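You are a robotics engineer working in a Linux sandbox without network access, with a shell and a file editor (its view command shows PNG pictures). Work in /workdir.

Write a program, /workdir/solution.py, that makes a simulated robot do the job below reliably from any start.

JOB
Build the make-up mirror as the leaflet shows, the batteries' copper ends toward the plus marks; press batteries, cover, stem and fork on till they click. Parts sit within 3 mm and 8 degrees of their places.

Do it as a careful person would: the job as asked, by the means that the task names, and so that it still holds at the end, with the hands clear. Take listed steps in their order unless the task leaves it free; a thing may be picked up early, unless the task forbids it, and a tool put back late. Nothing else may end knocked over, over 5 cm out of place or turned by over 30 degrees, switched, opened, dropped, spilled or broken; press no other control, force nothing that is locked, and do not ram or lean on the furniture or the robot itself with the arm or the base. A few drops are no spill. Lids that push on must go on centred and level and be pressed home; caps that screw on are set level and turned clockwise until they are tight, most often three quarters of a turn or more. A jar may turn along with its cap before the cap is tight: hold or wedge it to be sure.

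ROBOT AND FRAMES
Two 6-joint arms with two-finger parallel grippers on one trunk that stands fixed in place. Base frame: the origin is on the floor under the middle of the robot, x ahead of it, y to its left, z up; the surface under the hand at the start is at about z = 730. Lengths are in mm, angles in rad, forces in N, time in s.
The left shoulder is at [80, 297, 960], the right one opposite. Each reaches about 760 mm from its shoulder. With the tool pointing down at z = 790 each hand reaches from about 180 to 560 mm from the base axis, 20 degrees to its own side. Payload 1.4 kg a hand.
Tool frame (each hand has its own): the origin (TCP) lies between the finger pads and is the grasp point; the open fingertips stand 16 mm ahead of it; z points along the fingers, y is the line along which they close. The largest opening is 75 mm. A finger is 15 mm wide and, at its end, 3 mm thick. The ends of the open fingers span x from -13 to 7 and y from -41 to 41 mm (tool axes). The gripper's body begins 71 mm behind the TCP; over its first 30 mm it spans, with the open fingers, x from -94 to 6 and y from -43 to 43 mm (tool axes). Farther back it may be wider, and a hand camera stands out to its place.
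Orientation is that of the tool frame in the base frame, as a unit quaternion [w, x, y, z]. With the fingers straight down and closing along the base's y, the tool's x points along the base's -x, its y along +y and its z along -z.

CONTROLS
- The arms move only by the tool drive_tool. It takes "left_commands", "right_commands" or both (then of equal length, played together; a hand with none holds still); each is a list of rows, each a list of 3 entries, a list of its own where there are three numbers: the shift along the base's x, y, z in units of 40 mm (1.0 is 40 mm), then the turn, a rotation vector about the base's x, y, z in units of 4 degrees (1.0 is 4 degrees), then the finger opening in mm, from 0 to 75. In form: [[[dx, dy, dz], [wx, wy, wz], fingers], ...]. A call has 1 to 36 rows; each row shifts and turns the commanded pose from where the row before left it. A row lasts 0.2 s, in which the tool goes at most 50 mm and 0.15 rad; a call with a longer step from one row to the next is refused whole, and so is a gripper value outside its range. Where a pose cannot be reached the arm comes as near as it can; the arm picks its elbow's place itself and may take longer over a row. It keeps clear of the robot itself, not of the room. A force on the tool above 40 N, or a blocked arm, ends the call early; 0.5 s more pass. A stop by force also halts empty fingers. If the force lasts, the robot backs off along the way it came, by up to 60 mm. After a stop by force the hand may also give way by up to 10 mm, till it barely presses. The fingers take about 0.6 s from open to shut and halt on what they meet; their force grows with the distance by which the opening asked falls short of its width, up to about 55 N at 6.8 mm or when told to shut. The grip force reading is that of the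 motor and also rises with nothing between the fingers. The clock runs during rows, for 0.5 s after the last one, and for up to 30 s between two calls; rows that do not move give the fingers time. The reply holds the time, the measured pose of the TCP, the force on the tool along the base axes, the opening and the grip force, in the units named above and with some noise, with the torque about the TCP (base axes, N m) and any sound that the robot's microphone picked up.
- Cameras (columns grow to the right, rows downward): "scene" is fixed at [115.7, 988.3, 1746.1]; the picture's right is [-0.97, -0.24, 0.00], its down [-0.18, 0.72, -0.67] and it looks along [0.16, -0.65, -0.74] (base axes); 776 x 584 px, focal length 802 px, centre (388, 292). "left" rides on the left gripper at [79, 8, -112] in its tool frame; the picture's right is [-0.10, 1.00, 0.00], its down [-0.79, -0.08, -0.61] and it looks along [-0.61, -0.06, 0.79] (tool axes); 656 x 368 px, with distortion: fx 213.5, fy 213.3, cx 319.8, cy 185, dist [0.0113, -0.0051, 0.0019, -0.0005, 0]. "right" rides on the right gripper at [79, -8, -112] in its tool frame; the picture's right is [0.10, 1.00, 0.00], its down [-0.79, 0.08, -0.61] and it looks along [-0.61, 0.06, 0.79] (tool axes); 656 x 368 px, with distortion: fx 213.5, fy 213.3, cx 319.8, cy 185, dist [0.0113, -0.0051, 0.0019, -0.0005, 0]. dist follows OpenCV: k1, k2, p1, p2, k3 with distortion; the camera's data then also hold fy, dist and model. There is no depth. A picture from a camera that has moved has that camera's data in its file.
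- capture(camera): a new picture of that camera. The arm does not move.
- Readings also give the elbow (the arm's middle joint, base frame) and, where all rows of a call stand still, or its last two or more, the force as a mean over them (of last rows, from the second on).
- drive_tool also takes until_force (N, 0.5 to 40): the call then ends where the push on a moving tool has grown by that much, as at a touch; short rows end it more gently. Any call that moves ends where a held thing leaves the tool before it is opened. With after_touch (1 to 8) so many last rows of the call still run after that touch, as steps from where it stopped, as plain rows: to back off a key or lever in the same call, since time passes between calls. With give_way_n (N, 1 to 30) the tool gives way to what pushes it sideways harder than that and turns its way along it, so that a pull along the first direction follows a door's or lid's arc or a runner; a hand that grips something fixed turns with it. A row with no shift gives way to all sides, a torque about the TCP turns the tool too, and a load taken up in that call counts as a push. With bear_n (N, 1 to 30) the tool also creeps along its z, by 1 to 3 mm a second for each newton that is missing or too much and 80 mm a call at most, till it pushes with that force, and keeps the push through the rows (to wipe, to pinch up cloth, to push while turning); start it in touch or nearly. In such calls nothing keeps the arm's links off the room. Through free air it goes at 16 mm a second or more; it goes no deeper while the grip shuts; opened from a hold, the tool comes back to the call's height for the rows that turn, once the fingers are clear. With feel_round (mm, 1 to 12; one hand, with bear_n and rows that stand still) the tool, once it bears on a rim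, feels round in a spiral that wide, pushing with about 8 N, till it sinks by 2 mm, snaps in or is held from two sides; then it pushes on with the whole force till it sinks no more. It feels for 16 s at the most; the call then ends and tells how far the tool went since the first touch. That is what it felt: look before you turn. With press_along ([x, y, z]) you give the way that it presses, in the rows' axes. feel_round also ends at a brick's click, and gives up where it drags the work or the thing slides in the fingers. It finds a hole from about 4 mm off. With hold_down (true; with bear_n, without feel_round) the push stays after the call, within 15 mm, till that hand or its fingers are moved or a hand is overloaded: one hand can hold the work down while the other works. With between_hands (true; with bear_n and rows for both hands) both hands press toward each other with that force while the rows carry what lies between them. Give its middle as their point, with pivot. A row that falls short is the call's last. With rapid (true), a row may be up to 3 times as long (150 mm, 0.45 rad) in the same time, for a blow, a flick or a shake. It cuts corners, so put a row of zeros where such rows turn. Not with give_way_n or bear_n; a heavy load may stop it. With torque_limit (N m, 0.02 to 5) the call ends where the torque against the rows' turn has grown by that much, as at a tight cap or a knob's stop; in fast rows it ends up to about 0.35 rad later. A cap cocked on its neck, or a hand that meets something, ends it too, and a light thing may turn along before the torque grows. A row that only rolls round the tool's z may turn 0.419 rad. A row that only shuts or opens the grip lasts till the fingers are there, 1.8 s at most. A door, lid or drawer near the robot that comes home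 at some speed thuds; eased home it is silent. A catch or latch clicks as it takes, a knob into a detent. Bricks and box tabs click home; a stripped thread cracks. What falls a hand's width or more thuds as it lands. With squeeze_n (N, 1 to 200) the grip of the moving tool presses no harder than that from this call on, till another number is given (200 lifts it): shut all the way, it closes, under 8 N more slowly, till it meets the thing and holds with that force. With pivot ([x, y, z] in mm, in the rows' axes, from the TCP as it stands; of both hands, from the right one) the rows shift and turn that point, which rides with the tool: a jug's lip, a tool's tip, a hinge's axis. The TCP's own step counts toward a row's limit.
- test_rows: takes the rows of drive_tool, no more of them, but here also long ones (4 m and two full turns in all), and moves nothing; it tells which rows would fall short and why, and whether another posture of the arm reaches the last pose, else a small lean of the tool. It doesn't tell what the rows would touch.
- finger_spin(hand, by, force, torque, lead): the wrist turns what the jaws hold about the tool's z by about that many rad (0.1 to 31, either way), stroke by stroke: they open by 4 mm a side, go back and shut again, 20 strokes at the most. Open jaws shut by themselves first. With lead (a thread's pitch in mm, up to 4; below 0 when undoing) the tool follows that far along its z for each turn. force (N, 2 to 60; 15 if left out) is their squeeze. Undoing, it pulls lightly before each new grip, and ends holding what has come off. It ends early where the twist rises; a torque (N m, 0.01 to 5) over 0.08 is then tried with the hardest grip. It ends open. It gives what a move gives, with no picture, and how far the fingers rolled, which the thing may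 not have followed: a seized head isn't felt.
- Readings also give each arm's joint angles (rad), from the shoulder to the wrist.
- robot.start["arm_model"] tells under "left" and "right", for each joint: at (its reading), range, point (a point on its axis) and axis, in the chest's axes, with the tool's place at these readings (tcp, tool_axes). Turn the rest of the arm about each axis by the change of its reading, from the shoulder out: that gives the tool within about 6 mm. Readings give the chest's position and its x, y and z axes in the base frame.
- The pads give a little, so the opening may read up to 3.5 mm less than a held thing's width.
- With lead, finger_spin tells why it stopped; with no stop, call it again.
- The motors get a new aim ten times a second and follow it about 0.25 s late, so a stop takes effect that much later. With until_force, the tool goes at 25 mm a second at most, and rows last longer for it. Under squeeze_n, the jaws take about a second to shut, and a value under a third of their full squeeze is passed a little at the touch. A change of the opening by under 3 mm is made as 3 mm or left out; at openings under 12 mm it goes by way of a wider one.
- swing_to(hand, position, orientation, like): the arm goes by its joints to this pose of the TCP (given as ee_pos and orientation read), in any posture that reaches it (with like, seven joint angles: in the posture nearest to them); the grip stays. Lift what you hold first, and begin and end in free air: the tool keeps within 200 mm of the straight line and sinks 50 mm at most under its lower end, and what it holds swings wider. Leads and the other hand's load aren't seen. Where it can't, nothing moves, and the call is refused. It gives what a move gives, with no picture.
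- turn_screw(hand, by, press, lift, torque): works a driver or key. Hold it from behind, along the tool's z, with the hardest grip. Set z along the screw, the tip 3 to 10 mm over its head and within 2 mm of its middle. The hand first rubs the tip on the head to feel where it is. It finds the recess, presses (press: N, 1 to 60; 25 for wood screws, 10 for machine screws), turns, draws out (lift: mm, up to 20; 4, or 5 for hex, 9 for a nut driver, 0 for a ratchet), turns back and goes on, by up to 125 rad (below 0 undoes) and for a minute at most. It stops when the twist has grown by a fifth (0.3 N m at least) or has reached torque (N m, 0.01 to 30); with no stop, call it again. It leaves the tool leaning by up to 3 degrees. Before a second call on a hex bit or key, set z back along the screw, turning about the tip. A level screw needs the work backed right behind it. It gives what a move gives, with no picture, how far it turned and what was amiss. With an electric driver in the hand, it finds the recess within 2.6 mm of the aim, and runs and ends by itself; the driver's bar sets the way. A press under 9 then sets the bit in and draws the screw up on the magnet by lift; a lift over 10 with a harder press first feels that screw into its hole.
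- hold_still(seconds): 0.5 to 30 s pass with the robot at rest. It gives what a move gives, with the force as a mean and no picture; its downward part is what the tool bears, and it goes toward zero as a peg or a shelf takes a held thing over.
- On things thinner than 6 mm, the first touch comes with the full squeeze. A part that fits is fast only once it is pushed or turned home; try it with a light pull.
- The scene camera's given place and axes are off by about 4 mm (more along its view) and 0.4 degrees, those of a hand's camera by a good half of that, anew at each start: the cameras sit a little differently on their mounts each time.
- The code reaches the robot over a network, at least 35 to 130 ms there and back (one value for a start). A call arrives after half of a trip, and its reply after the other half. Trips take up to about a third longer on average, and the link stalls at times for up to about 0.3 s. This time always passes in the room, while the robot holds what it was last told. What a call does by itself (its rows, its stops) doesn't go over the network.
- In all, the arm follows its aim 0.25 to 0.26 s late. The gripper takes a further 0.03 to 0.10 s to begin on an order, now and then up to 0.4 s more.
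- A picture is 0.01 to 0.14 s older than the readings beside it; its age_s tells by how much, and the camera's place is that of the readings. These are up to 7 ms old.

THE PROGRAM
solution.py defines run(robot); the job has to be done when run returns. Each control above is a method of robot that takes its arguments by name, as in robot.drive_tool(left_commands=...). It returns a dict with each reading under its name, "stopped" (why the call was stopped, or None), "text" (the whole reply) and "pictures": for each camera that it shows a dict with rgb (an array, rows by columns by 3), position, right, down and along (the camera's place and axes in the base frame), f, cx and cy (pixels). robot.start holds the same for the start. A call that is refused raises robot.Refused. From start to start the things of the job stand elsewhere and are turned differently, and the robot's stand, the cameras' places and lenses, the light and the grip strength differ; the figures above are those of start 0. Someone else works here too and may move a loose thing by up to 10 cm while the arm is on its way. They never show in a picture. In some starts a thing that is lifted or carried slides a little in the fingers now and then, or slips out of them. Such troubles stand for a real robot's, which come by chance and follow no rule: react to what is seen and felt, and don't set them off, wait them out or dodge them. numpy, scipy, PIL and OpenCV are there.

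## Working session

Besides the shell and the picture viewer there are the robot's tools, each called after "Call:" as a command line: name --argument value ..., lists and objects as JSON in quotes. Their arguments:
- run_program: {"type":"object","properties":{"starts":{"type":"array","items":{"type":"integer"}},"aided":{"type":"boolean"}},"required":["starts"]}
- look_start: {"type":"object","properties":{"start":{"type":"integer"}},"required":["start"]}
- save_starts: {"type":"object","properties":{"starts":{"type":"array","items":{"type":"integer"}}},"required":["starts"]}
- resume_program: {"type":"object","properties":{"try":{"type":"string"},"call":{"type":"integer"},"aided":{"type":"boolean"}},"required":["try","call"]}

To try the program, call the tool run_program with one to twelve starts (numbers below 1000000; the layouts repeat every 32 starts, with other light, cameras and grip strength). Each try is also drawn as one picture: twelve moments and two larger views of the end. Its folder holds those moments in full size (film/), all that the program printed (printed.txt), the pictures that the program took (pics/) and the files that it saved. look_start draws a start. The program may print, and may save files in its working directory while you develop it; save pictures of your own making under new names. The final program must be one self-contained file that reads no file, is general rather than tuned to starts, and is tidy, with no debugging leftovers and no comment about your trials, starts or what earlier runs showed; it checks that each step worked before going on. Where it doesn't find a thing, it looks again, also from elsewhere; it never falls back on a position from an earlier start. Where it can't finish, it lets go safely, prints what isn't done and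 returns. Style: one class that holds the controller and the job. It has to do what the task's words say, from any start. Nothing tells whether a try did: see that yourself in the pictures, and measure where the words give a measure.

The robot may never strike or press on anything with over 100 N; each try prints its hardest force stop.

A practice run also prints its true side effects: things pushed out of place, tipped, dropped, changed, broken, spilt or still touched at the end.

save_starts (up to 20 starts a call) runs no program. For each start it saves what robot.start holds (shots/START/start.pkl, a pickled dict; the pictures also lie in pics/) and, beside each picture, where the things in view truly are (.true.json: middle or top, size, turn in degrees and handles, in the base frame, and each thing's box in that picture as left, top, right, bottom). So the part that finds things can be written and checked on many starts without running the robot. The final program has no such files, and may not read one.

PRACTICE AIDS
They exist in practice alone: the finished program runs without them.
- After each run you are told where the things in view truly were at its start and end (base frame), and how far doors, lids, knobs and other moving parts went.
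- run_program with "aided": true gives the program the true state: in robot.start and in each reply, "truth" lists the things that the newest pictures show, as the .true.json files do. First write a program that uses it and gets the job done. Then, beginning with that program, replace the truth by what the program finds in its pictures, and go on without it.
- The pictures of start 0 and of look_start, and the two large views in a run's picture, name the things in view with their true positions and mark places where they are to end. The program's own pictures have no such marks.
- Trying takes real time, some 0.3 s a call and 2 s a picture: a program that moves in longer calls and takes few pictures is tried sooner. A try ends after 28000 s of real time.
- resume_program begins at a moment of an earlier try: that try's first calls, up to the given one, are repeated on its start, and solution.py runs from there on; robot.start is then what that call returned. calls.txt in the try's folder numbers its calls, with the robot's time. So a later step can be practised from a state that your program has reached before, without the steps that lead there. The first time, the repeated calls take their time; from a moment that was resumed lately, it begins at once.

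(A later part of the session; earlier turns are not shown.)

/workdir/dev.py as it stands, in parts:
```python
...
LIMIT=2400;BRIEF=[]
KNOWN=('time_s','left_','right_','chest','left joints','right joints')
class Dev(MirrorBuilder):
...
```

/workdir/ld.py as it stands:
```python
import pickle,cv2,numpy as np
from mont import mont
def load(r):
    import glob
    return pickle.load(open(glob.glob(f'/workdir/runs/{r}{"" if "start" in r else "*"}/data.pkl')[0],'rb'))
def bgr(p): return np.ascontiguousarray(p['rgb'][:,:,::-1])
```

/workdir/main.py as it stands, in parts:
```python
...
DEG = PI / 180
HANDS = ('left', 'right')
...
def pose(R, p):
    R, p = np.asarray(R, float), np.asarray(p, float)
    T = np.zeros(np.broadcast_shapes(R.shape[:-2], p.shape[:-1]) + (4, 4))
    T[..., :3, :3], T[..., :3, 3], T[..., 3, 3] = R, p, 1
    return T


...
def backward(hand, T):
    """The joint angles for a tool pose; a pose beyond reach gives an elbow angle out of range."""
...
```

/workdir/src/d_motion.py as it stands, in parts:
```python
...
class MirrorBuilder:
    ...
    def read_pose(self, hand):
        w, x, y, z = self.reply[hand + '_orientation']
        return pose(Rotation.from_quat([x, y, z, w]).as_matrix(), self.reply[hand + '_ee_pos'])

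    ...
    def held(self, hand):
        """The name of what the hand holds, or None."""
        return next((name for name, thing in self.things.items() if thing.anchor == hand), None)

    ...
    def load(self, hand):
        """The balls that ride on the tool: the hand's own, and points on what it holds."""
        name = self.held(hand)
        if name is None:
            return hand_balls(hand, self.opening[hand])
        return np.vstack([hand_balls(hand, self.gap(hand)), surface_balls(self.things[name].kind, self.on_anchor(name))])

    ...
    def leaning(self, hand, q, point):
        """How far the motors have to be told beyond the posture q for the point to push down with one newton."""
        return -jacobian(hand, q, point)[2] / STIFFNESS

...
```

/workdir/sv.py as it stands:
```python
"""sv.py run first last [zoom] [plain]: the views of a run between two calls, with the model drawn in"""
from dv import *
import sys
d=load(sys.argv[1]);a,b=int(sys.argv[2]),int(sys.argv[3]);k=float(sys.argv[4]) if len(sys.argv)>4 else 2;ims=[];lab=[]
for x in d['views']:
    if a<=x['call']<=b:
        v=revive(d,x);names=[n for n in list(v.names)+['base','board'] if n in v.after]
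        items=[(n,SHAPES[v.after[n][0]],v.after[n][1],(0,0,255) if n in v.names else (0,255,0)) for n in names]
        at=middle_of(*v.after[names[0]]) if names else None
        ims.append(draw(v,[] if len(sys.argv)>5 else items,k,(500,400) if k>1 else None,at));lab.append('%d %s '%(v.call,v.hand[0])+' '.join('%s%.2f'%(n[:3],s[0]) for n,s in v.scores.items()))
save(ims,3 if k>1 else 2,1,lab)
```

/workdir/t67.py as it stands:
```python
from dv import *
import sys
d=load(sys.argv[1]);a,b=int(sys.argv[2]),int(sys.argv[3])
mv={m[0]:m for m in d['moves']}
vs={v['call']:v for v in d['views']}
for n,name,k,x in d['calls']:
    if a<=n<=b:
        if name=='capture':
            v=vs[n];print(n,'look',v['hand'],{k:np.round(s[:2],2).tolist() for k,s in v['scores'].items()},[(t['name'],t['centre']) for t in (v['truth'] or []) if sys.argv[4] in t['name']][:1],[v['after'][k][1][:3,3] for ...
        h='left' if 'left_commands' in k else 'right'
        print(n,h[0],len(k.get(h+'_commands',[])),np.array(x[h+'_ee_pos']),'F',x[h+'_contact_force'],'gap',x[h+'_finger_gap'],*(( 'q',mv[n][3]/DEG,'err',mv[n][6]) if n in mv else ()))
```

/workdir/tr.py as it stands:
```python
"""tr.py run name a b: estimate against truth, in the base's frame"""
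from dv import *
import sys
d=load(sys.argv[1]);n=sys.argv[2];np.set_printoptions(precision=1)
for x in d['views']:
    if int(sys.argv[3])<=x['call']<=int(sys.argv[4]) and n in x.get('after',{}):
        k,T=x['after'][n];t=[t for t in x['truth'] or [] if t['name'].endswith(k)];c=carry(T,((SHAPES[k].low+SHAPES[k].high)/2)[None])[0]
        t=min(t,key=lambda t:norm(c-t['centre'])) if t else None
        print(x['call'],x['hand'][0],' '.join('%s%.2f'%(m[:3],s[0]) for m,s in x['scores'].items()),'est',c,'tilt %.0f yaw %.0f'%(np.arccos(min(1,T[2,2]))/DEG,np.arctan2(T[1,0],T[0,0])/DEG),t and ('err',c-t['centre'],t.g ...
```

Call:
run_program --starts '[116,117,118,120]' --aided true

```text
start 116: the program ran to its end; ended at 1039 s after 500 calls; force stops 0; side effects: none; picture: runs/041_start116/film.png
truly, at the start (base frame, mm): earring dish middle [418.0, -321.0, 749.0], turned 60.0 degrees; round mirror middle [656.0, -228.0, 799.0], turned -86.0 degrees; battery middle [371.0, 247.0, 742.0], turned 32.0 degrees; battery middle [704.0, 161.0, 744.0], turned -166.0 degrees; battery cover middle [389.0, 69.0, 750.0], turned 164.0 degrees; mirror stem middle [688.0, -47.0, 754.0], turned 32.0 degrees; mirror fork middle [534.0, 236.0, 751.0], turned -51.0 degrees; blue work board middle [556.0, -9.0, 766.0], turned -86.0 degrees; mirror base middle [576.0, -8.0, 758.0], turned -86.0 degrees
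truly, at the end (base frame, mm): earring dish middle [538.0, -88.0, 774.0], turned -47.0 degrees; round mirror middle [510.0, -265.0, 747.0], turned -62.0 degrees; mirror stem middle [539.0, -24.0, 812.0], turned -92.0 degrees; mirror fork middle [539.0, -24.0, 896.0], turned 88.0 degrees
Giving up: the mirror sticks in its rack; the mirror cannot be moved by either hand; the mirror was missed by the fingers.
Not fitted: mirror.
+Pfirs ~+Pseco +Pcove +dish ~+Pstem +Pfork D[296 mirror sticks in its rack][323 mirror cannot be moved by either hand][340 mirror was missed by the fingers][358 mirror was missed by the fingers][375 mirror was missed by the fingers][396 mirror was missed by the fingers][415 mirror was missed by the fingers][432 mirror was missed by the fingers][450 mirror was missed by the fingers][464 mirror was missed by the fingers][479 mirror was missed by the fingers][496 mirror was missed by the fingers] real 2096 cpu 112

start 117: the program ran to its end; ended at 698 s after 346 calls; force stops 0; side effects: none; picture: runs/041_start117/film.png
truly, at the start (base frame, mm): earring dish middle [403.0, -436.0, 752.0], turned -98.0 degrees; round mirror middle [544.0, -365.0, 799.0], turned -95.0 degrees; battery middle [547.0, 15.0, 747.0], turned -94.0 degrees; battery middle [631.0, 41.0, 747.0], turned -10.0 degrees; battery cover middle [349.0, -42.0, 752.0], turned -170.0 degrees; mirror stem middle [440.0, -265.0, 754.0], turned -74.0 degrees; mirror fork middle [326.0, 101.0, 745.0], turned 44.0 degrees; mirror base middle [498.0, -135.0, 758.0], turned -95.0 degrees; blue work board middle [478.0, -133.0, 766.0], turned -95.0 degrees
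truly, at the end (base frame, mm): earring dish middle [492.0, -198.0, 774.0], turned 136.0 degrees; round mirror middle [498.0, -134.0, 934.0], turned -96.0 degrees; battery cover middle [504.0, -71.0, 774.0], turned -95.0 degrees; mirror stem middle [499.0, -134.0, 812.0], turned -97.0 degrees; mirror fork middle [499.0, -134.0, 896.0], turned 84.0 degrees
~[54 first battery slipped out of the fingers]+Pfirs [89 second battery is not where it was]+Pseco +Pcove +dish ~--+Pstem ---+Pfork +mirr dish  real 1665 cpu 60

start 118: the program ran to its end; ended at 592 s after 285 calls; force stops 0; side effects: none; picture: runs/041_start118/film.png
truly, at the start (base frame, mm): earring dish middle [263.0, -206.0, 752.0], turned 175.0 degrees; round mirror middle [477.0, -158.0, 799.0], turned -91.0 degrees; battery middle [330.0, 357.0, 747.0], turned 150.0 degrees; battery middle [309.0, 206.0, 747.0], turned 34.0 degrees; battery cover middle [241.0, 81.0, 751.0], turned 43.0 degrees; mirror stem middle [276.0, 3.0, 754.0], turned 58.0 degrees; mirror fork middle [518.0, 256.0, 751.0], turned -125.0 degrees; mirror base middle [414.0, 68.0, 758.0], turned -91.0 degrees; blue work board middle [394.0, 68.0, 766.0], turned -91.0 degrees
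truly, at the end (base frame, mm): earring dish middle [414.0, 4.0, 774.0], turned 89.0 degrees; round mirror middle [413.0, 67.0, 934.0], turned -91.0 degrees; battery cover middle [415.0, 132.0, 774.0], turned -91.0 degrees; mirror stem middle [414.0, 68.0, 812.0], turned 179.0 degrees; mirror fork middle [414.0, 68.0, 896.0], turned 89.0 degrees
+Pfirs +Pseco +Pcove +dish ~-+Pstem ~+Pfork +mirr dish  real 1326 cpu 54

start 120: the program ran to its end; ended at 645 s after 309 calls; force stops 0; side effects: none; picture: runs/041_start120/film.png
truly, at the start (base frame, mm): earring dish middle [422.0, -402.0, 752.0], turned 10.0 degrees; round mirror middle [579.0, -325.0, 799.0], turned -92.0 degrees; battery middle [462.0, 44.0, 747.0], turned 39.0 degrees; battery middle [526.0, 102.0, 747.0], turned -132.0 degrees; battery cover middle [441.0, 216.0, 752.0], turned 32.0 degrees; mirror stem middle [331.0, -160.0, 749.0], turned -168.0 degrees; mirror fork middle [674.0, 132.0, 744.0], turned -65.0 degrees; mirror base middle [521.0, -98.0, 758.0], turned -92.0 degrees; blue work board middle [501.0, -97.0, 766.0], turned -92.0 degrees
truly, at the end (base frame, mm): earring dish middle [485.0, -173.0, 774.0], turned 48.0 degrees; round mirror middle [492.0, -108.0, 934.0], turned -97.0 degrees; battery cover middle [500.0, -45.0, 774.0], turned -96.0 degrees; mirror stem middle [492.0, -109.0, 812.0], turned 175.0 degrees; mirror fork middle [492.0, -109.0, 896.0], turned -97.0 degrees
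+Pfirs [71 second battery is not where it was]+Pseco +Pcove +dish +Pstem ~+Pfork D+mirr dish  real 1495 cpu 57
```

```bash
cd /workdir && export OMP_NUM_THREADS=1 OPENBLAS_NUM_THREADS=1; sed -n '/fork DONE/,$p' runs/041_start116/log.txt | cut -c1-200 | head -30; python t67.py 041_start116 283 325 'round mirror' | cut -c1-200 | sed 's/round mirror//; s/array//'
```

```text
  244 fork DONE  t=476
   245 TEXT ['stops so far: 1']
   246 TEXT ['stops so far: 1']
   248 TEXT ['stops so far: 1']
  249 upset mirror [-1.5  0.3  0.6 -5.2 -0.3  0.2] 0.57
   250 TEXT ['stops so far: 1']
   251 TEXT ['stops so far: 1']
   252 TEXT ['stops so far: 1']
   253 TEXT ['stops so far: 1']
   254 TEXT ['stops so far: 1']
   255 TEXT ['stops so far: 1']
   256 TEXT ['stops so far: 1']
   257 TEXT ['stops so far: 1']
   259 TEXT ['stops so far: 1']
   261 TEXT ['stops so far: 1']
   263 TEXT ['stops so far: 1']
   265 TEXT ['stops so far: 1']
   267 TEXT ['stops so far: 1']
   269 TEXT ['stops so far: 1']
   271 TEXT ['stops so far: 1']
   273 TEXT ['stops so far: 1']
   274 TEXT ['stops so far: 1']
   275 TEXT ['stops so far: 1']
   276 TEXT ['stops so far: 1']
   278 TEXT ['stops so far: 1']
  279 upset mirror [-0.2 -3.5  1.3  2.2  0.2  2.1] 0.55
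  279 drawn 8 [ 13.3 -37.2   0.    0.    0.   -6.3]
  279 plan mirror r w14 tilt 40 41 cost 4.0 seat
   280 TEXT ['stops so far: 1']
   281 TEXT ['stops so far: 1']
283 r 6 [ 584.1 -294.1  837.9] F [3.4, -1.1, 0.2] gap 36.0 q [-16.03  67.51  51.12  60.97  45.4  -80.7 ] err [-2.28 -3.89 -9.93]
284 look right {'board': [0.75, 127.0], 'base': [0.63, 125.89], 'mirror': [0.48, 297.88]} [('', [595.0, -251.0, 799.0])] [([ 594.37, -249.49,  800.4 ])]
285 r 4 [ 584.6 -290.5  834.8] F [1.5, -0.2, -0.5] gap 36.0 q [-15.52  67.52  51.09  60.68  44.12 -81.93] err [ -1.9   -3.7  -12.65]
286 r 2 [ 584.3 -288.2  834.7] F [-0.8, -0.4, -1.1] gap 36.0 q [-15.28  67.59  50.95  60.99  44.06 -81.94] err [ -3.12  -2.77 -12.06]
287 r 2 [ 585.  -288.3  837.8] F [-1.0, 1.1, 0.5] gap 36.0 q [-15.26  67.58  50.22  61.76  43.99 -81.95] err [ -2.23  -2.2  -10.31]
288 r 2 [ 584.8 -288.2  837.8] F [0.5, -0.2, -0.7] gap 36.0 q [-15.26  67.5   50.35  61.68  44.01 -81.94] err [-2.22 -2.24 -9.49]
289 r 2 [ 584.8 -288.2  837.8] F [2.3, -1.0, 0.0] gap 36.0 q [-15.26  67.51  50.35  61.69  44.01 -81.94] err [-2.15 -2.32 -9.64]
290 r 5 [ 590.3 -273.6  825.9] F [1.1, -0.7, -0.2] gap 36.0 q [-13.46  67.51  52.86  56.6   43.8  -84.38] err [-0.82 -2.17 -2.86]
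291 r 3 [ 591.9 -274.1  825.3] F [0.3, -0.4, 0.0] gap 17.7
292 r 8 [ 589.3 -276.1  836.8] F [2.7, 0.9, -5.8] gap 15.9 q [-13.68  67.43  50.78  59.01  43.57 -80.66] err [ -3.    -1.82 -34.97]
293 look right {'board': [0.78, 118.0], 'base': [0.63, 142.88], 'mirror': [0.35, 206.13]} [('', [594.0, -251.0, 808.0])] [([ 596.65, -252.66,  811.6 ])]
294 r 5 [ 584.  -273.6  837.6] F [-3.2, -1.8, 4.7] gap 14.2 q [-13.99  67.56  51.66  60.38  46.83 -80.6 ] err [-9.3   2.   12.82]
295 r 3 [ 583.6 -273.7  838.5] F [0.4, -1.6, -0.4] gap 33.1
296 r 8 [ 569.7 -306.5  849.8] F [-3.0, 1.3, 0.6] gap 33.1 q [-18.09  70.3   44.37  71.56  47.43 -72.33] err [ -5.4   -1.06 -21.05]
297 r 4 [ 560.7 -318.5  840.6] F [-4.1, 1.6, 0.7] gap 33.1 q [-19.75  73.92  40.13  76.55  47.83 -67.18] err [ -7.21  -0.96 -19.83]
298 r 20 [ 581.1 -277.8  855.6] F [-3.1, 0.0, 1.1] gap 36.2 q [-13.99  70.37  40.28  72.86  43.7  -78.08] err [ -5.06  -2.12 -18.19]
299 look right {'board': [0.76, 124.0], 'base': [0.7, 151.97], 'mirror': [0.47, 278.45]} [('', [585.0, -256.0, 796.0])] [([ 585.13, -254.03,  797.74])]
300 r 4 [ 574.9 -292.6  868.7] F [0.6, -0.3, -0.5] gap 36.2 q [-16.55  70.45  40.2   76.82  47.29 -78.77] err [ -4.98  -1.79 -11.44]
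301 look right {'board': [0.75, 137.79], 'base': [0.69, 147.0], 'mirror': [0.51, 257.8]} [('', [585.0, -256.0, 796.0])] [([ 584.77, -255.49,  797.54])]
302 r 6 [ 578.5 -274.4  844.7] F [2.6, -1.3, -1.1] gap 36.2 q [-14.41  70.62  45.17  69.55  47.63 -81.89] err [ -4.26  -2.69 -12.5 ]
303 look right {'board': [0.8, 133.0], 'base': [0.65, 157.75], 'mirror': [0.44, 287.52]} [('', [585.0, -256.0, 796.0])] [([ 584.81, -255.07,  797.21])]
304 r 4 [ 578.3 -271.2  848.6] F [-1.5, -1.0, -0.4] gap 36.2 q [-14.44  70.7   45.27  69.85  49.24 -81.91] err [-4.49 -0.17 -8.62]
305 r 2 [ 577.6 -272.3  846.6] F [3.3, -1.3, 0.0] gap 36.2 q [-14.53  70.57  46.01  69.24  49.3  -81.91] err [ -4.01   0.85 -12.13]
306 r 2 [ 578.4 -272.9  845.2] F [1.1, -0.5, -0.6] gap 36.2 q [-14.61  70.7   46.22  68.65  49.46 -81.91] err [ -4.13   0.47 -12.98]
307 r 2 [ 578.3 -271.1  846.4] F [2.9, -1.7, -0.7] gap 36.2 q [-14.46  70.56  46.21  68.75  49.64 -81.92] err [ -3.76   0.29 -12.02]
308 r 2 [ 575.3 -271.7  842.4] F [1.1, -0.3, -0.9] gap 36.2 q [-14.62  70.44  47.65  68.16  49.74 -81.91] err [ -6.82   0.38 -16.09]
309 r 6 [ 585.  -253.8  835.8] F [1.8, -0.5, -1.3] gap 36.2 q [-12.32  70.44  48.47  63.26  49.4  -85.15] err [-0.43 -0.06 -4.51]
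310 r 3 [ 585.7 -254.1  835.7] F [0.8, -1.4, -0.7] gap 14.2
311 r 3 [ 585.7 -254.   835.7] F [1.8, -0.7, -0.1] gap 13.6
312 r 8 [ 578.9 -254.2  858. ] F [0.6, -0.9, -2.6] gap 13.6 q [-12.48  68.34  47.9   67.93  49.29 -84.11] err [ -7.18  -0.06 -23.36]
313 look right {'board': [0.79, 148.58], 'base': [0.77, 164.85], 'mirror': [0.6, 118.69]} [('', [578.0, -254.0, 817.0])] [([ 579.29, -255.24,  820.75])]
314 r 3 [ 578.8 -254.2  858. ] F [0.3, -0.4, -2.4] gap 13.6
315 look right {'board': [0.79, 148.57], 'base': [0.78, 164.7], 'mirror': [0.62, 119.33]} [('', [578.0, -254.0, 817.0])] [([ 579.41, -255.46,  821.25])]
316 r 4 [ 579.7 -255.5  866.1] F [4.0, -1.3, -2.5] gap 13.6 q [-12.53  67.74  47.09  69.07  49.36 -83.95] err [ -6.21  -0.47 -18.59]
317 look right {'board': [0.79, 150.1], 'base': [0.77, 166.44], 'mirror': [0.64, 118.7]} [('', [579.0, -255.0, 825.0])] [([ 580.65, -256.27,  829.84])]
318 r 3 [ 580.8 -255.4  842.7] F [-0.5, -0.2, -1.2] gap 13.6 q [-12.49  70.2   47.63  66.25  49.81 -83.96] err [ -5.28   0.26 -20.47]
319 r 5 [ 580.2 -255.9  835.6] F [-6.1, -2.0, 3.6] gap 13.6 q [-13.22  72.24  48.14  65.47  54.88 -83.7 ] err [-6.6   0.06  5.24]
320 r 12 [ 578.5 -260.3  833.4] F [-3.2, -0.8, 7.3] gap 13.6
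321 r 3 [ 575.8 -260.3  828.6] F [-3.3, -2.3, 8.1] gap 32.5
322 r 7 [ 565.5 -288.9  834.4] F [-3.0, 2.1, 0.6] gap 32.8 q [-17.58  79.05  38.22  79.03  57.45 -73.01] err [ -6.9    1.35 -15.76]
323 look right {'board': [0.76, 156.2], 'base': [0.73, 156.36], 'mirror': [0.33, 210.72]} [('', [574.0, -273.0, 796.0])] [([ 579.05, -255.82,  801.49])]
324 r 2 [ 562.2 -287.5  826.3] F [1.6, -0.1, 1.0] gap 32.8 q [-17.44  82.12  34.8   81.14  57.55 -70.83] err [-2.68  1.54 -9.82]
325 r 12 [ 603.8 -377.8  875. ] F [-3.5, 1.7, -0.4] gap 0.0 q [-23.66  57.03  61.92  45.77  42.44 -90.16] err [ -2.28   2.18 -15.24]
```

```bash
cd /workdir && export OMP_NUM_THREADS=1 OPENBLAS_NUM_THREADS=1; python tr.py 041_start116 mirror 280 330 | sed 's/array//'; python sv.py 041_start116 286 322 1
```

```text
282 r boa0.75 bas0.68 mir0.51 est [ 594.1 -251.7  801.1] tilt 1 yaw -92 ('err', ([-0.9,  0.3,  2.1]), 0, -92.0) gap 36.0
284 r boa0.75 bas0.63 mir0.48 est [ 594.4 -249.5  800.4] tilt 2 yaw -92 ('err', ([-0.6,  1.5,  1.4]), 1, -92.0) gap 36.0
293 r boa0.78 bas0.63 mir0.35 est [ 596.6 -252.7  811.6] tilt 12 yaw -96 ('err', ([ 2.6, -1.7,  3.6]), 7, -93.0) gap 15.9
299 r boa0.76 bas0.70 mir0.47 est [ 585.1 -254.   797.7] tilt 4 yaw -100 ('err', ([0.1, 2. , 1.7]), 8, -100.0) gap 36.2
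301 r boa0.75 bas0.69 mir0.51 est [ 584.8 -255.5  797.5] tilt 5 yaw -100 ('err', ([-0.2,  0.5,  1.5]), 8, -100.0) gap 36.2
303 r boa0.80 bas0.65 mir0.44 est [ 584.8 -255.1  797.2] tilt 6 yaw -100 ('err', ([-0.2,  0.9,  1.2]), 8, -100.0) gap 36.2
313 r boa0.79 bas0.77 mir0.60 est [ 579.3 -255.2  820.8] tilt 5 yaw -98 ('err', ([ 1.3, -1.2,  3.8]), 8, -99.0) gap 13.6
315 r boa0.79 bas0.78 mir0.62 est [ 579.4 -255.5  821.3] tilt 5 yaw -98 ('err', ([ 1.4, -1.5,  4.3]), 8, -99.0) gap 13.6
317 r boa0.79 bas0.77 mir0.64 est [ 580.6 -256.3  829.8] tilt 6 yaw -97 ('err', ([ 1.6, -1.3,  4.8]), 8, -99.0) gap 13.6
323 r boa0.76 bas0.73 mir0.33 est [ 579.1 -255.8  801.5] tilt 14 yaw -100 ('err', ([ 5.1, 17.2,  5.5]), 34, -100.0) gap 32.8
326 r boa0.79 est [ 579.  -255.6  801.5] tilt 13 yaw -100 ('err', ([69. ,  9.4, 54.5]), 90, -62.0) gap 0.0
328 r boa0.73 est [ 579.  -255.5  801.5] tilt 13 yaw -100 ('err', ([69. ,  9.5, 54.5]), 90, -62.0) gap 0.0
330 r boa0.67 est [ 579.1 -255.7  801.5] tilt 14 yaw -100 ('err', ([69.1,  9.3, 54.5]), 90, -62.0) gap 0.0
```

View /workdir/v/a.png

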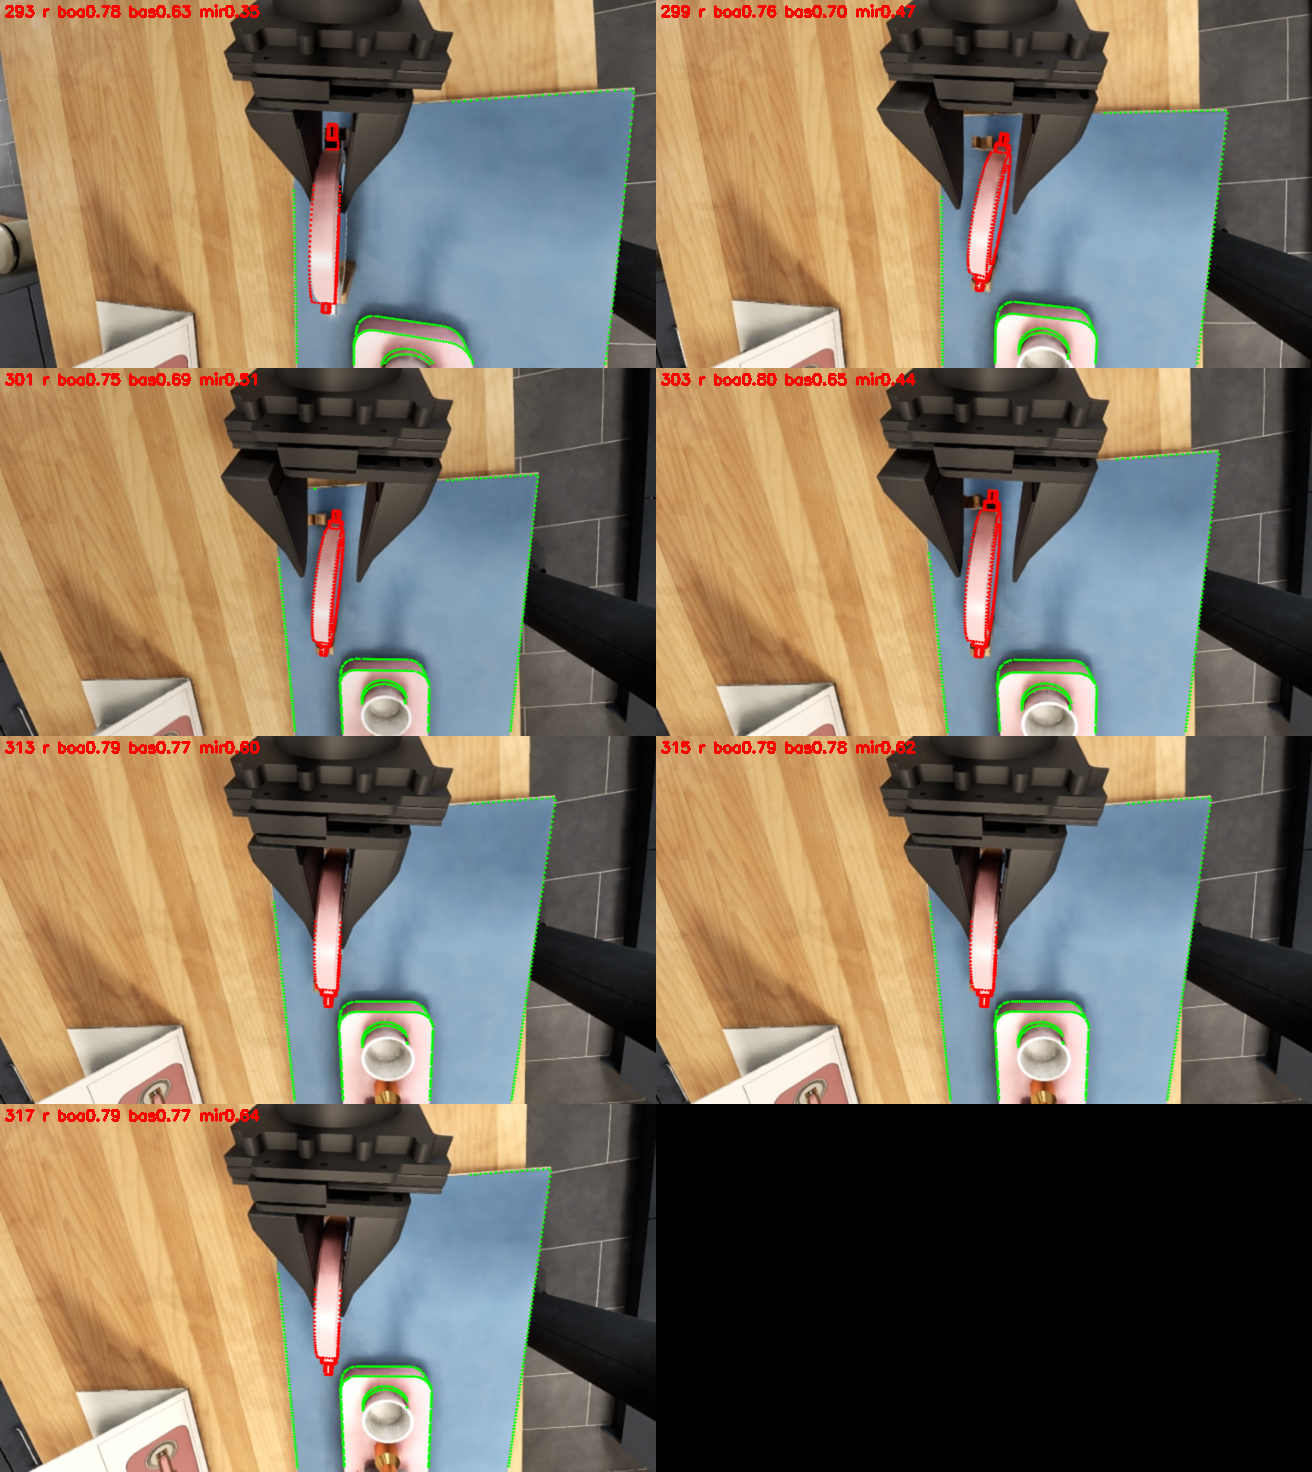

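```bash
cd /workdir && export OMP_NUM_THREADS=1 OPENBLAS_NUM_THREADS=1; grep -n "TEXT" runs/041_start116/log.txt | grep -v "\['stops so far: 1'\]" | head; grep -n "TEXT" runs/041_start116/log.txt | head -3; grep -l "stops so far" runs/*/log.txt; python - <<'E'
from dv import *
d=load('041_start116')
k=[c for c in d['calls'] if 'stops so far' in c[3]['text']][0][0]
for c in d['calls']:
    if k-1<=c[0]<=k: print(c[0],c[1],{a:len(b) for a,b in c[2].items() if 'comm' in a},c[3]['text'],[x for x in c[3] if not x.startswith(('left','right'))])
E
python t67.py 041_start116 244 283 'round mirror' | grep -v look | cut -c1-200
```

```text
24:   201 TEXT ['stops so far: 1', 'stopped in row 4 (right hand): the arm was blocked; the commanded pose is now the measured one']
24:   201 TEXT ['stops so far: 1', 'stopped in row 4 (right hand): the arm was blocked; the commanded pose is now the measured one']
25:   202 TEXT ['stops so far: 1']
27:   203 TEXT ['stops so far: 1']
runs/041_start116/log.txt
200 drive_tool {'right_commands': 4} time_s: 393.1
left_ee_pos: [585.6, 106.0, 940.0]
left_orientation: [0.369, 0.227, 0.9, 0.052]
left_contact_force: [-3.6, 1.4, 0.6]
left_mean force: [-2.73, 1.62, -0.42]
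left_moment: [-0.01, 0.02, 0.0]
left_finger_gap: 0.0
left_finger_force: 32.0
left_joint angles: [0.431, 0.661, 0.0, 1.25, 0.494, 1.794, -0.15]
left_elbow: [226.0, 223.9, 1168.1]
right_ee_pos: [565.2, -16.7, 796.4]
right_orientation: [0.563, -0.178, 0.802, 0.091]
right_contact_force: [-4.6, -2.5, 19.4]
right_mean force: [-5.47, -1.95, 19.06]
right_moment: [0.13, -0.24, -0.1]
right_finger_gap: 16.5
right_finger_force: 49.7
right_joint angles: [0.559, 0.887, 0.0, 1.873, -0.826, 1.738, 0.003]
right_elbow: [250.0, -181.1, 1126.9]
right joints allow a turn about the tool's z of: [2.094, -2.094]
chest position: [-0.4, -0.1, 959.9]
chest axes: [[1.0, 0.0, 0.0005], [0.0, 1.0, 0.0], [-0.0005, 0.0, 1.0]] ['stopped', 'text', 'time_s', 'chest position', 'chest axes', 'truth']
201 drive_tool {'right_commands': 4} time_s: 394.9
left_ee_pos: [585.6, 106.2, 940.3]
left_orientation: [0.369, 0.226, 0.9, 0.053]
left_contact_force: [-0.3, 0.1, 0.4]
left_mean force: [-2.28, 1.68, -0.35]
left_moment: [-0.01, 0.0, 0.01]
left_finger_gap: 0.0
left_finger_force: 32.6
left_joint angles: [0.429, 0.661, 0.0, 1.25, 0.494, 1.792, -0.148]
left_elbow: [225.1, 224.1, 1168.0]
right_ee_pos: [565.1, -15.3, 800.9]
right_orientation: [0.569, -0.176, 0.798, 0.092]
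right_contact_force: [3.5, 1.7, -1.0]
right_mean force: [-8.58, -4.07, 24.88]
right_moment: [-0.1, 0.03, -0.05]
right_finger_gap: 16.5
right_finger_force: 50.4
right_joint angles: [0.562, 0.88, 0.0, 1.88, -0.84, 1.744, 0.007]
right_elbow: [248.9, -180.8, 1128.0]
right joints allow a turn about the tool's z of: [2.094, -2.094]
chest position: [0.1, -0.1, 959.9]
chest axes: [[1.0, -0.0001, -0.0001], [0.0001, 1.0, -0.0001], [0.0001, 0.0001, 1.0]]
heard: snap
stops so far: 1
stopped in row 4 (right hand): the arm was blocked; the commanded pose is now the measured one ['stopped', 'text', 'time_s', 'chest position', 'chest axes', 'heard', 'stops so far', 'stopped in row 4 (right hand)', 'truth']
244 r 6 [552.7 -12.7 897.2] F [3.6, 2.4, -0.5] gap 0.0 q [37.45 47.35 63.07 43.5  -7.85 85.06] err [ -6.71   1.12 -17.2 ]
245 r 36 [ 565.8 -187.6  922.8] F [-4.0, -0.7, -0.1] gap 36.0
246 r 9 [ 617.2 -230.7  889.5] F [-1.5, -0.3, 0.6] gap 36.0 q [  1.42  48.81  59.77  48.87   3.65 -87.14] err [ -9.29  -5.47 -18.04]
248 r 8 [ 641.6 -233.3  857.7] F [-4.2, 0.4, 1.3] gap 36.0 q [  1.19  54.93  56.57  43.78   3.92 -87.07] err [ -1.84  -5.53 -11.92]
250 r 8 [ 640.5 -231.3  810.6] F [3.3, 0.3, 8.0] gap 36.8 q [  1.42  67.79  39.61  55.39   3.49 -89.35] err [ -6.08  -6.5  -58.05]
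251 r 5 [ 659.  -221.2  830.5] F [2.3, 0.3, -1.2] gap 36.0 q [  1.28  66.11  41.85  49.85   7.59 -89.38] err [ 0.94  1.41 -9.49]
252 r 2 [ 658.1 -225.2  835.7] F [4.8, 1.0, -0.6] gap 36.0 q [  0.71  65.16  42.83  49.15   8.52 -86.39] err [ -3.53  -2.24 -14.24]
253 r 2 [ 657.5 -222.   841.1] F [5.2, -0.4, 0.7] gap 36.0 q [  0.99  63.81  44.4   48.22   8.5  -86.29] err [ -3.68  -2.47 -13.15]
254 r 2 [ 655.8 -228.1  841.1] F [4.0, 0.1, -0.5] gap 36.0 q [  0.43  63.21  45.53  47.97   8.53 -86.28] err [ -4.04  -2.05 -16.09]
255 r 10 [ 645.9 -228.   785.9] F [6.7, 0.7, 7.9] gap 37.1 q [  1.78  71.88  37.31  53.39   3.22 -89.35] err [ -5.77  -3.78 -60.48]
256 r 3 [ 649.8 -228.5  786.7] F [15.5, -2.7, 10.7] gap 24.6
257 r 5 [ 645.7 -236.2  790.1] F [14.3, 2.5, 5.0] gap 24.9 q [  1.28  66.73  47.63  46.68   3.12 -89.1 ] err [-1.67 -1.42  1.17]
259 r 3 [ 640.7 -237.9  790. ] F [16.1, 1.8, 5.4] gap 25.5 q [  0.95  64.38  52.45  43.77   3.12 -89.39] err [ 1.73 -1.64  1.05]
261 r 3 [ 632.8 -241.6  790.1] F [15.1, 2.2, 6.2] gap 25.5 q [  0.62  61.47  58.17  40.76   3.01 -90.01] err [ 1.99 -2.22  1.28]
263 r 3 [ 626.5 -243.4  790.2] F [16.3, -1.0, 5.5] gap 25.5 q [  0.41  59.32  62.39  38.52   2.91 -90.42] err [ 3.6  -1.62  1.48]
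265 r 4 [ 618.  -246.5  790.1] F [13.7, 0.2, 5.1] gap 25.5 q [  0.11  56.79  67.33  35.99   2.8  -90.99] err [ 3.11 -1.99  1.59]
267 r 4 [ 612.3 -248.8  790.4] F [15.2, 0.5, 5.1] gap 25.2 q [ -0.11  55.23  70.31  34.48   2.75 -91.33] err [ 5.68 -1.58  1.9 ]
269 r 4 [ 606.1 -251.1  790.5] F [15.7, 1.2, 5.7] gap 25.2 q [ -0.36  53.36  73.98  32.38   2.74 -91.8 ] err [ 7.41 -1.35  2.17]
271 r 5 [ 596.3 -253.7  790.5] F [12.5, 0.1, 6.4] gap 24.9 q [ -0.58  51.    78.43  30.28   2.51 -92.53] err [ 5.81 -1.56  2.38]
273 r 2 [ 596.2 -254.3  790.2] F [7.2, 2.4, 7.8] gap 24.9
274 r 3 [ 599.5 -257.4  788.6] F [-0.7, 0.2, 1.9] gap 36.0
275 r 8 [ 586.4 -265.7  814.8] F [6.0, 0.5, -1.0] gap 36.0 q [ -3.37  45.9   83.65  27.78   7.29 -88.38] err [  4.2   -5.12 -16.31]
276 r 25 [ 510.2 -304.8  789. ] F [0.6, -0.4, 1.3] gap 0.0 q [ -6.09  36.61 103.14  20.44   0.42 -71.35] err [ -2.    -6.06 -18.1 ]
278 r 31 [ 673.1 -264.3  849.1] F [-5.2, -1.0, -0.6] gap 0.0 q [ 9.14 61.19 48.29 38.82 -7.3  59.95] err [ -5.17  -1.64 -20.13]
280 r 36 [ 576.7 -313.   856.4] F [-1.0, -0.3, -0.5] gap 36.0
281 r 4 [ 578.4 -311.8  855.8] F [-2.7, 1.2, 0.6] gap 36.0 q [-17.52  70.27  39.61  73.98  41.85 -76.65] err [ -3.83  -5.38 -18.8 ]
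283 r 6 [ 584.1 -294.1  837.9] F [3.4, -1.1, 0.2] gap 36.0 q [-16.03  67.51  51.12  60.97  45.4  -80.7 ] err [-2.28 -3.89 -9.93]
```

```bash
cd /workdir && export OMP_NUM_THREADS=1 OPENBLAS_NUM_THREADS=1; cat > t79.py <<'E'
"""t79.py run a b: believed commanded pose against the reading"""
from dv import *
import sys
d=load(sys.argv[1]);np.set_printoptions(precision=1)
def rp(x,h): w,a,b,c=x[h+'_orientation'];return pose(Rotation.from_quat([a,b,c,w]).as_matrix(),x[h+'_ee_pos'])
C={h:rp(d['start'],h) for h in HANDS}
for c in d['calls']:
    x=c[3]
    if c[1]=='drive_tool':
        h='left' if 'left_commands' in c[2] else 'right'
        for r in c[2][h+'_commands']: P=C[h];C[h]=pose(Rotation.from_rotvec(np.array(r[1])*4*DEG).as_matrix()@P[:3,:3],P[:3,3]+np.array(r[0])*40)
        if int(sys.argv[2])<=c[0]<=int(sys.argv[3]): print(c[0],h[0],len(c[2][h+'_commands']),'cmd',C[h][:3,3],'read-cmd',rp(x,h)[:3,3]-C[h][:3,3],(backward(h,rp(x,h))-backward(h,C[h]))/DEG,'F',x[h+'_contact_force'],x['stopped'] or '')
        if x['stopped']: C={h:rp(x,h) for h in HANDS}
        elif 'short by' in x['text']: C[h]=rp(x,h)
E
python t79.py 041_start116 190 215; python t79.py 041_start116 232 246
```

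```text
190 l 23 cmd [592.  102.3 939.6] read-cmd [-6.7  3.6  0.2] [ 0.3 -1.4  1.9  0.2 -0.8  0.5] F [-4.0, 1.4, -0.1] 
192 r 4 cmd [573.2  -8.1 830.8] read-cmd [-6.1 -7.6 -5. ] [-0.4 -1.2  1.3  2.3  0.6  0.6] F [-1.3, -0.9, 0.6] 
193 r 2 cmd [571.2 -10.3 836.7] read-cmd [ -4.2  -4.8 -10.4] [-0.   0.3  0.5  1.1 -0.6  0. ] F [-0.2, 0.4, -1.5] 
194 r 5 cmd [575.4 -13.3 815.1] read-cmd [-6.9 -2.2  1.4] [-0.1 -1.7  1.6  1.5  1.  -0. ] F [-3.5, -3.1, 3.7] 
195 r 13 cmd [552.1 -23.9 779. ] read-cmd [12.   7.6 25.9] [ 0.  -1.3 -0.8 -2.3 -0.1 -0.4] F [0.4, 0.3, 2.7] 
196 r 3 cmd [574.8 -12.9 805.4] read-cmd [-8.1 -1.5 -0.6] [-0.  -1.6  1.6  1.6  1.  -0.9] F [-6.3, -3.0, 2.6] 
197 r 3 cmd [560.3 -21.4 774.3] read-cmd [ 6.4  7.2 29.3] [ 0.2 -2.5  0.9 -3.   0.2 -0.8] F [-7.0, -2.1, 7.1] 
198 r 4 cmd [531.4 -38.5 726.3] read-cmd [35.4 23.5 75.2] [ 0.1 -4.3 -0.6 -9.5 -0.1 -0.8] F [-6.9, -2.2, 11.5] 
199 r 4 cmd [497.6 -58.7 683.9] read-cmd [ 67.7  43.3 114.6] [  0.1  -6.2  -1.9 -15.3  -0.4  -0.7] F [-4.9, -1.8, 15.4] 
200 r 4 cmd [459.6 -81.6 647.9] read-cmd [105.6  64.9 148.5] [  0.1  -8.1  -3.3 -21.6  -0.8  -0.8] F [-4.6, -2.5, 19.4] 
201 r 4 cmd [ 418.3 -106.4  619. ] read-cmd [146.8  91.1 181.9] [  0.3 -10.6  -4.3 -29.   -1.4  -0.8] F [3.5, 1.7, -1.0] stopped in row 4 (right hand): the arm was blocked; the commanded pose is now the measured one
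202 r 2 cmd [570.1 -11.4 811.6] read-cmd [-4.4 -2.7 -8.5] [ 0.   0.2  0.5  1.  -0.1 -0. ] F [0.3, 0.0, 0.9] 
203 r 3 cmd [570.1 -11.4 811.6] read-cmd [-4.5 -2.5 -8.4] [ 0.1  0.2  0.4  1.  -0.1 -0. ] F [-0.3, -0.5, 0.5] 
204 r 8 cmd [525.6 -24.6 829.4] read-cmd [ -7.3  -6.5 -30. ] [-0.2  2.8 -0.2  1.7  0.2  0.6] F [1.5, 0.4, -1.5] 
206 l 22 cmd [530.1 151.3 810.2] read-cmd [ 7.6 -3.5 12.6] [ 0.3 -1.2 -1.  -0.2 -0.9  0.9] F [0.0, -0.5, 1.2] 
208 l 10 cmd [554.9 161.9 779.4] read-cmd [-5.8 -0.8  4.9] [-0.1 -1.6  1.3  0.6 -1.1  0.5] F [-3.0, 1.1, -0.3] 
210 l 7 cmd [559.7 167.4 752.7] read-cmd [-5.2 -1.6  8.9] [-0.4 -1.6  0.8  1.5 -0.1  0.7] F [-4.1, 1.0, 1.6] 
211 l 3 cmd [559.7 167.4 752.7] read-cmd [-3.   0.  10.2] [-0.3 -1.7  0.9  1.   0.6 -0.1] F [-2.0, 0.2, 4.3] 
212 l 5 cmd [562.7 162.4 813. ] read-cmd [ -9.7   2.5 -23.5] [-0.   2.1  0.9 -0.2 -0.9  0.2] F [-1.1, 0.0, -1.8] 
214 l 36 cmd [ 566.3  171.5 1088.8] read-cmd [-3.   4.8  7.1] [ 0.2 -0.8 -0.7  2.   0.2 -0.9] F [-0.2, 0.6, -0.6] 
215 l 26 cmd [557.7  44.6 970.1] read-cmd [-0.9  6.4  4.4] [ 0.3 -0.8 -0.5  2.   0.5 -1.2] F [0.8, 0.2, 0.7] 
233 r 3 cmd [573.6  -9.  881.7] read-cmd [-3.3 -4.   5.3] [ 0.8 -3.9  7.3 -4.8 -3.4  0.1] F [-1.6, -1.4, 1.8] 
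234 r 2 cmd [575.1  -0.6 901.2] read-cmd [ -2.8  -7.3 -13.4] [ 0.3 -1.1  5.4 -3.8 -2.8 -0. ] F [1.8, 0.7, 1.1] 
235 r 2 cmd [572.5  -0.9 912.1] read-cmd [ -1.3  -6.8 -23.9] [ 0.1 -0.   5.6 -5.  -2.2 -0.1] F [4.2, 2.9, 0.5] 
236 r 2 cmd [572.6  -1.1 908.2] read-cmd [ -1.7  -6.5 -20.5] [ 0.2  0.2  4.6 -4.3 -2.4 -0.4] F [3.1, 2.7, 1.2] 
237 r 2 cmd [574.5  -7.8 895.3] read-cmd [-1.1 -0.4 -8.1] [ 0.7 -0.5  3.8 -4.2 -2.5  0.1] F [0.6, 1.9, 1.4] 
238 r 13 cmd [573.1  -9.2 871.5] read-cmd [ 4.1 -0.2 14.6] [ 1.1 -4.1  6.7 -6.5 -4.7  0.5] F [-4.6, -2.9, 2.9] 
239 r 3 cmd [560.7 -14.  851.1] read-cmd [16.1  4.2 33.8] [ 1.  -5.2  5.7 -8.1 -5.4  0.8] F [-2.2, -0.8, 7.4] 
240 r 3 cmd [538.3 -23.1 819.8] read-cmd [37.5 13.2 63.8] [  1.   -6.7   3.4 -10.2  -7.    1.4] F [-2.4, -1.4, 11.4] 
241 r 3 cmd [514.1 -33.3 791.6] read-cmd [60.1 22.2 89. ] [  1.   -8.    1.  -12.1  -8.6   1.9] F [-3.6, -2.1, 17.2] 
242 r 4 cmd [576.4  -6.6 886.8] read-cmd [-0.4 -1.  -0.6] [ 0.7 -1.5  4.  -3.8 -2.9 -0.1] F [0.9, 1.6, 5.0] 
243 r 7 cmd [574.1  -8.7 886.9] read-cmd [-2.4 -0.4 -0.7] [ 1.1 -3.7  8.5 -6.9 -3.7 -0.6] F [-3.8, -3.0, 0.0] 
244 r 6 cmd [552.9  -9.5 923.6] read-cmd [ -0.2  -3.2 -26.4] [ 0.4  0.3  5.9 -5.8 -2.3  0.3] F [3.6, 2.4, -0.5] 
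245 r 36 cmd [ 577.4 -181.8  934.9] read-cmd [-11.6  -5.8 -12.1] [-0.8 -1.1  4.1 -1.3  1.6  3.2] F [-4.0, -0.7, -0.1] 
246 r 9 cmd [ 627.  -229.1  897.1] read-cmd [-9.8 -1.6 -7.6] [-0.7 -2.5  6.4 -3.8  2.2  2.4] F [-1.5, -0.3, 0.6] 
```

```bash
cd /workdir && export OMP_NUM_THREADS=1 OPENBLAS_NUM_THREADS=1; sed -i "s/KNOWN=('time_s',/KNOWN=('time_s','stops so far',/" dev.py; ./ed <<'E'
@@ src/d_motion.py
[[[[     def take_over(self, hand): ...     def leaning(self, hand, q, point):
    def take_over(self, hand):
        """After rows that did not run as told, makes the pose that the tool has now its commanded one."""
        self.commanded[hand], self.order[hand] = self.read_pose(hand), backward(hand, self.read_pose(hand))
        with suppress(self.robot.Refused):
            self.reply = self.robot.swing_to(hand=hand, position=self.reply[hand + '_ee_pos'], orientation=self.reply[hand + '_orientation'],
                                             like=self.reply[hand + '_joint angles'])
            self.adrift.discard(hand)

]]]]
<<<<
        rows = []
        for k, goal in enumerate(list(orders)
====
        if hand in self.adrift:
            self.take_over(hand)
        rows = []
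        for k, goal in enumerate(list(orders)
>>>>
<<<<
                self.take_over(hand)
                if self.held(hand):
====
                for each in HANDS if self.reply['stopped'] else [hand]:
                    self.adrift.add(each)
                    self.take_over(each)
                if self.held(hand):
>>>>
<<<<
        self.lost, self.done = set(), set()
====
        self.lost, self.done, self.adrift = set(), set(), set()
>>>>
E
grep -v "stops so far" runs/041_start116/log.txt | sed -n '/323 TROUBLE/,$p' | head -12 | cut -c1-200;  python tr.py 041_start116 mirror 326 350 | sed 's/array//'; sed -n '/dish DONE/,/fork DONE/p' runs/041_start117/log.txt | cut -c1-200
```

```text
  323 TROUBLE the mirror cannot be moved by either hand
  330 spot mirror True [ 508.1 -262.1  748.9]
  330 plan mirror l w14 tilt 65 66 cost 4.7 seat
  340 TROUBLE the mirror was missed by the fingers
  349 spot mirror True [ 509.  -263.2  745.8]
  349 plan mirror l w14 tilt 59 60 cost 6.9 seat
  358 TROUBLE the mirror was missed by the fingers
  367 spot mirror True [ 508.6 -263.   745.6]
  367 plan mirror l w14 tilt 65 66 cost 7.4 seat
  375 TROUBLE the mirror was missed by the fingers
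  384 spot mirror True [ 509.8 -263.4  746.5]
  384 plan mirror r w14 tilt 44 41 cost 7.7 seat
326 r boa0.79 est [ 579.  -255.6  801.5] tilt 13 yaw -100 ('err', ([69. ,  9.4, 54.5]), 90, -62.0) gap 0.0
328 r boa0.73 est [ 579.  -255.5  801.5] tilt 13 yaw -100 ('err', ([69. ,  9.5, 54.5]), 90, -62.0) gap 0.0
330 r boa0.67 est [ 579.1 -255.7  801.5] tilt 14 yaw -100 ('err', ([69.1,  9.3, 54.5]), 90, -62.0) gap 0.0
333 l boa0.55 bas0.47 mir0.29 est [ 508.3 -260.8  747.8] tilt 90 yaw -62 ('err', ([-1.7,  4.2,  0.8]), 90, -62.0) gap 35.7
335 l boa0.56 bas0.39 mir0.32 est [ 508.5 -260.8  747.8] tilt 90 yaw -62 ('err', ([-1.5,  4.2,  0.8]), 90, -62.0) gap 35.7
345 r boa0.72 est [ 508.5 -260.7  747.7] tilt 90 yaw -62 ('err', ([-1.5,  4.3,  0.7]), 90, -62.0) gap 0.0
347 r boa0.69 bas0.64 est [ 508.4 -260.9  747.8] tilt 90 yaw -62 ('err', ([-1.6,  4.1,  0.8]), 90, -62.0) gap 0.0
349 r boa0.74 est [ 508.4 -260.9  747.8] tilt 90 yaw -62 ('err', ([-1.6,  4.1,  0.8]), 90, -62.0) gap 0.0
  171 dish DONE [-0.6 -0.7  0.6  0.  -0.1 -0.2] t=348
  171 plan stem r w18 tilt 2 10 cost 5.9 spot
  173 plan stem r w18 tilt 18 10 cost 5.2 spot
  181 plan stem r w18 tilt False 30 cost 5.1 spot
  189 plan stem r w18 tilt 43 50 cost 2.8 seat
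  212 peck False t4(-1.1 0.9 20.6) (-3.2 4.2 15.9)
  223 peck False t4(0.1 0.7 18.8) (-1.6 2.7 15.2) j(-2.7 2.9 14.9) j(-3.5 2.2 14.7)
  232 peck True t3(-0.8 1.0 20.9) (-1.0 1.2 13.4) j(1.3 0.4 4.6) (0.2 -0.0 1.3)
  238 press True 5 23N[ 1.7 -0.1 -3.3]
  241 stem DONE  t=477
  241 plan fork r w10 tilt 28 60 cost 3.7 seat
  264 peck False t1(-0.2 0.5 18.6) (-1.0 0.9 13.3) j(1.1 1.7 12.9) j(-0.0 0.7 12.5) j(1.0 0.8 11.9)
  270 peck False t0(-0.2 0.5 22.5) (1.3 3.2 18.8) j(1.1 2.7 18.3)
  271 upset fork [ 0.1  1.9 -5.5  1.   0.   0.4] 0.52
  278 peck False t1(-0.7 0.2 21.4) (-0.1 0.8 13.0) j(-1.3 -0.2 13.0) j(-0.8 -0.0 12.9)
  286 peck True t1(0.1 0.9 21.2) (0.3 1.5 13.1) j(1.6 -0.8 7.7) (-0.8 -0.4 1.6)
  303 press True 5 22N[-0.5 -0.2 -2.8]
  305 fork DONE  t=603
  345 dish DONE [-0.5 -0.6  0.6  0.2  0.  -0.1] t=690
```

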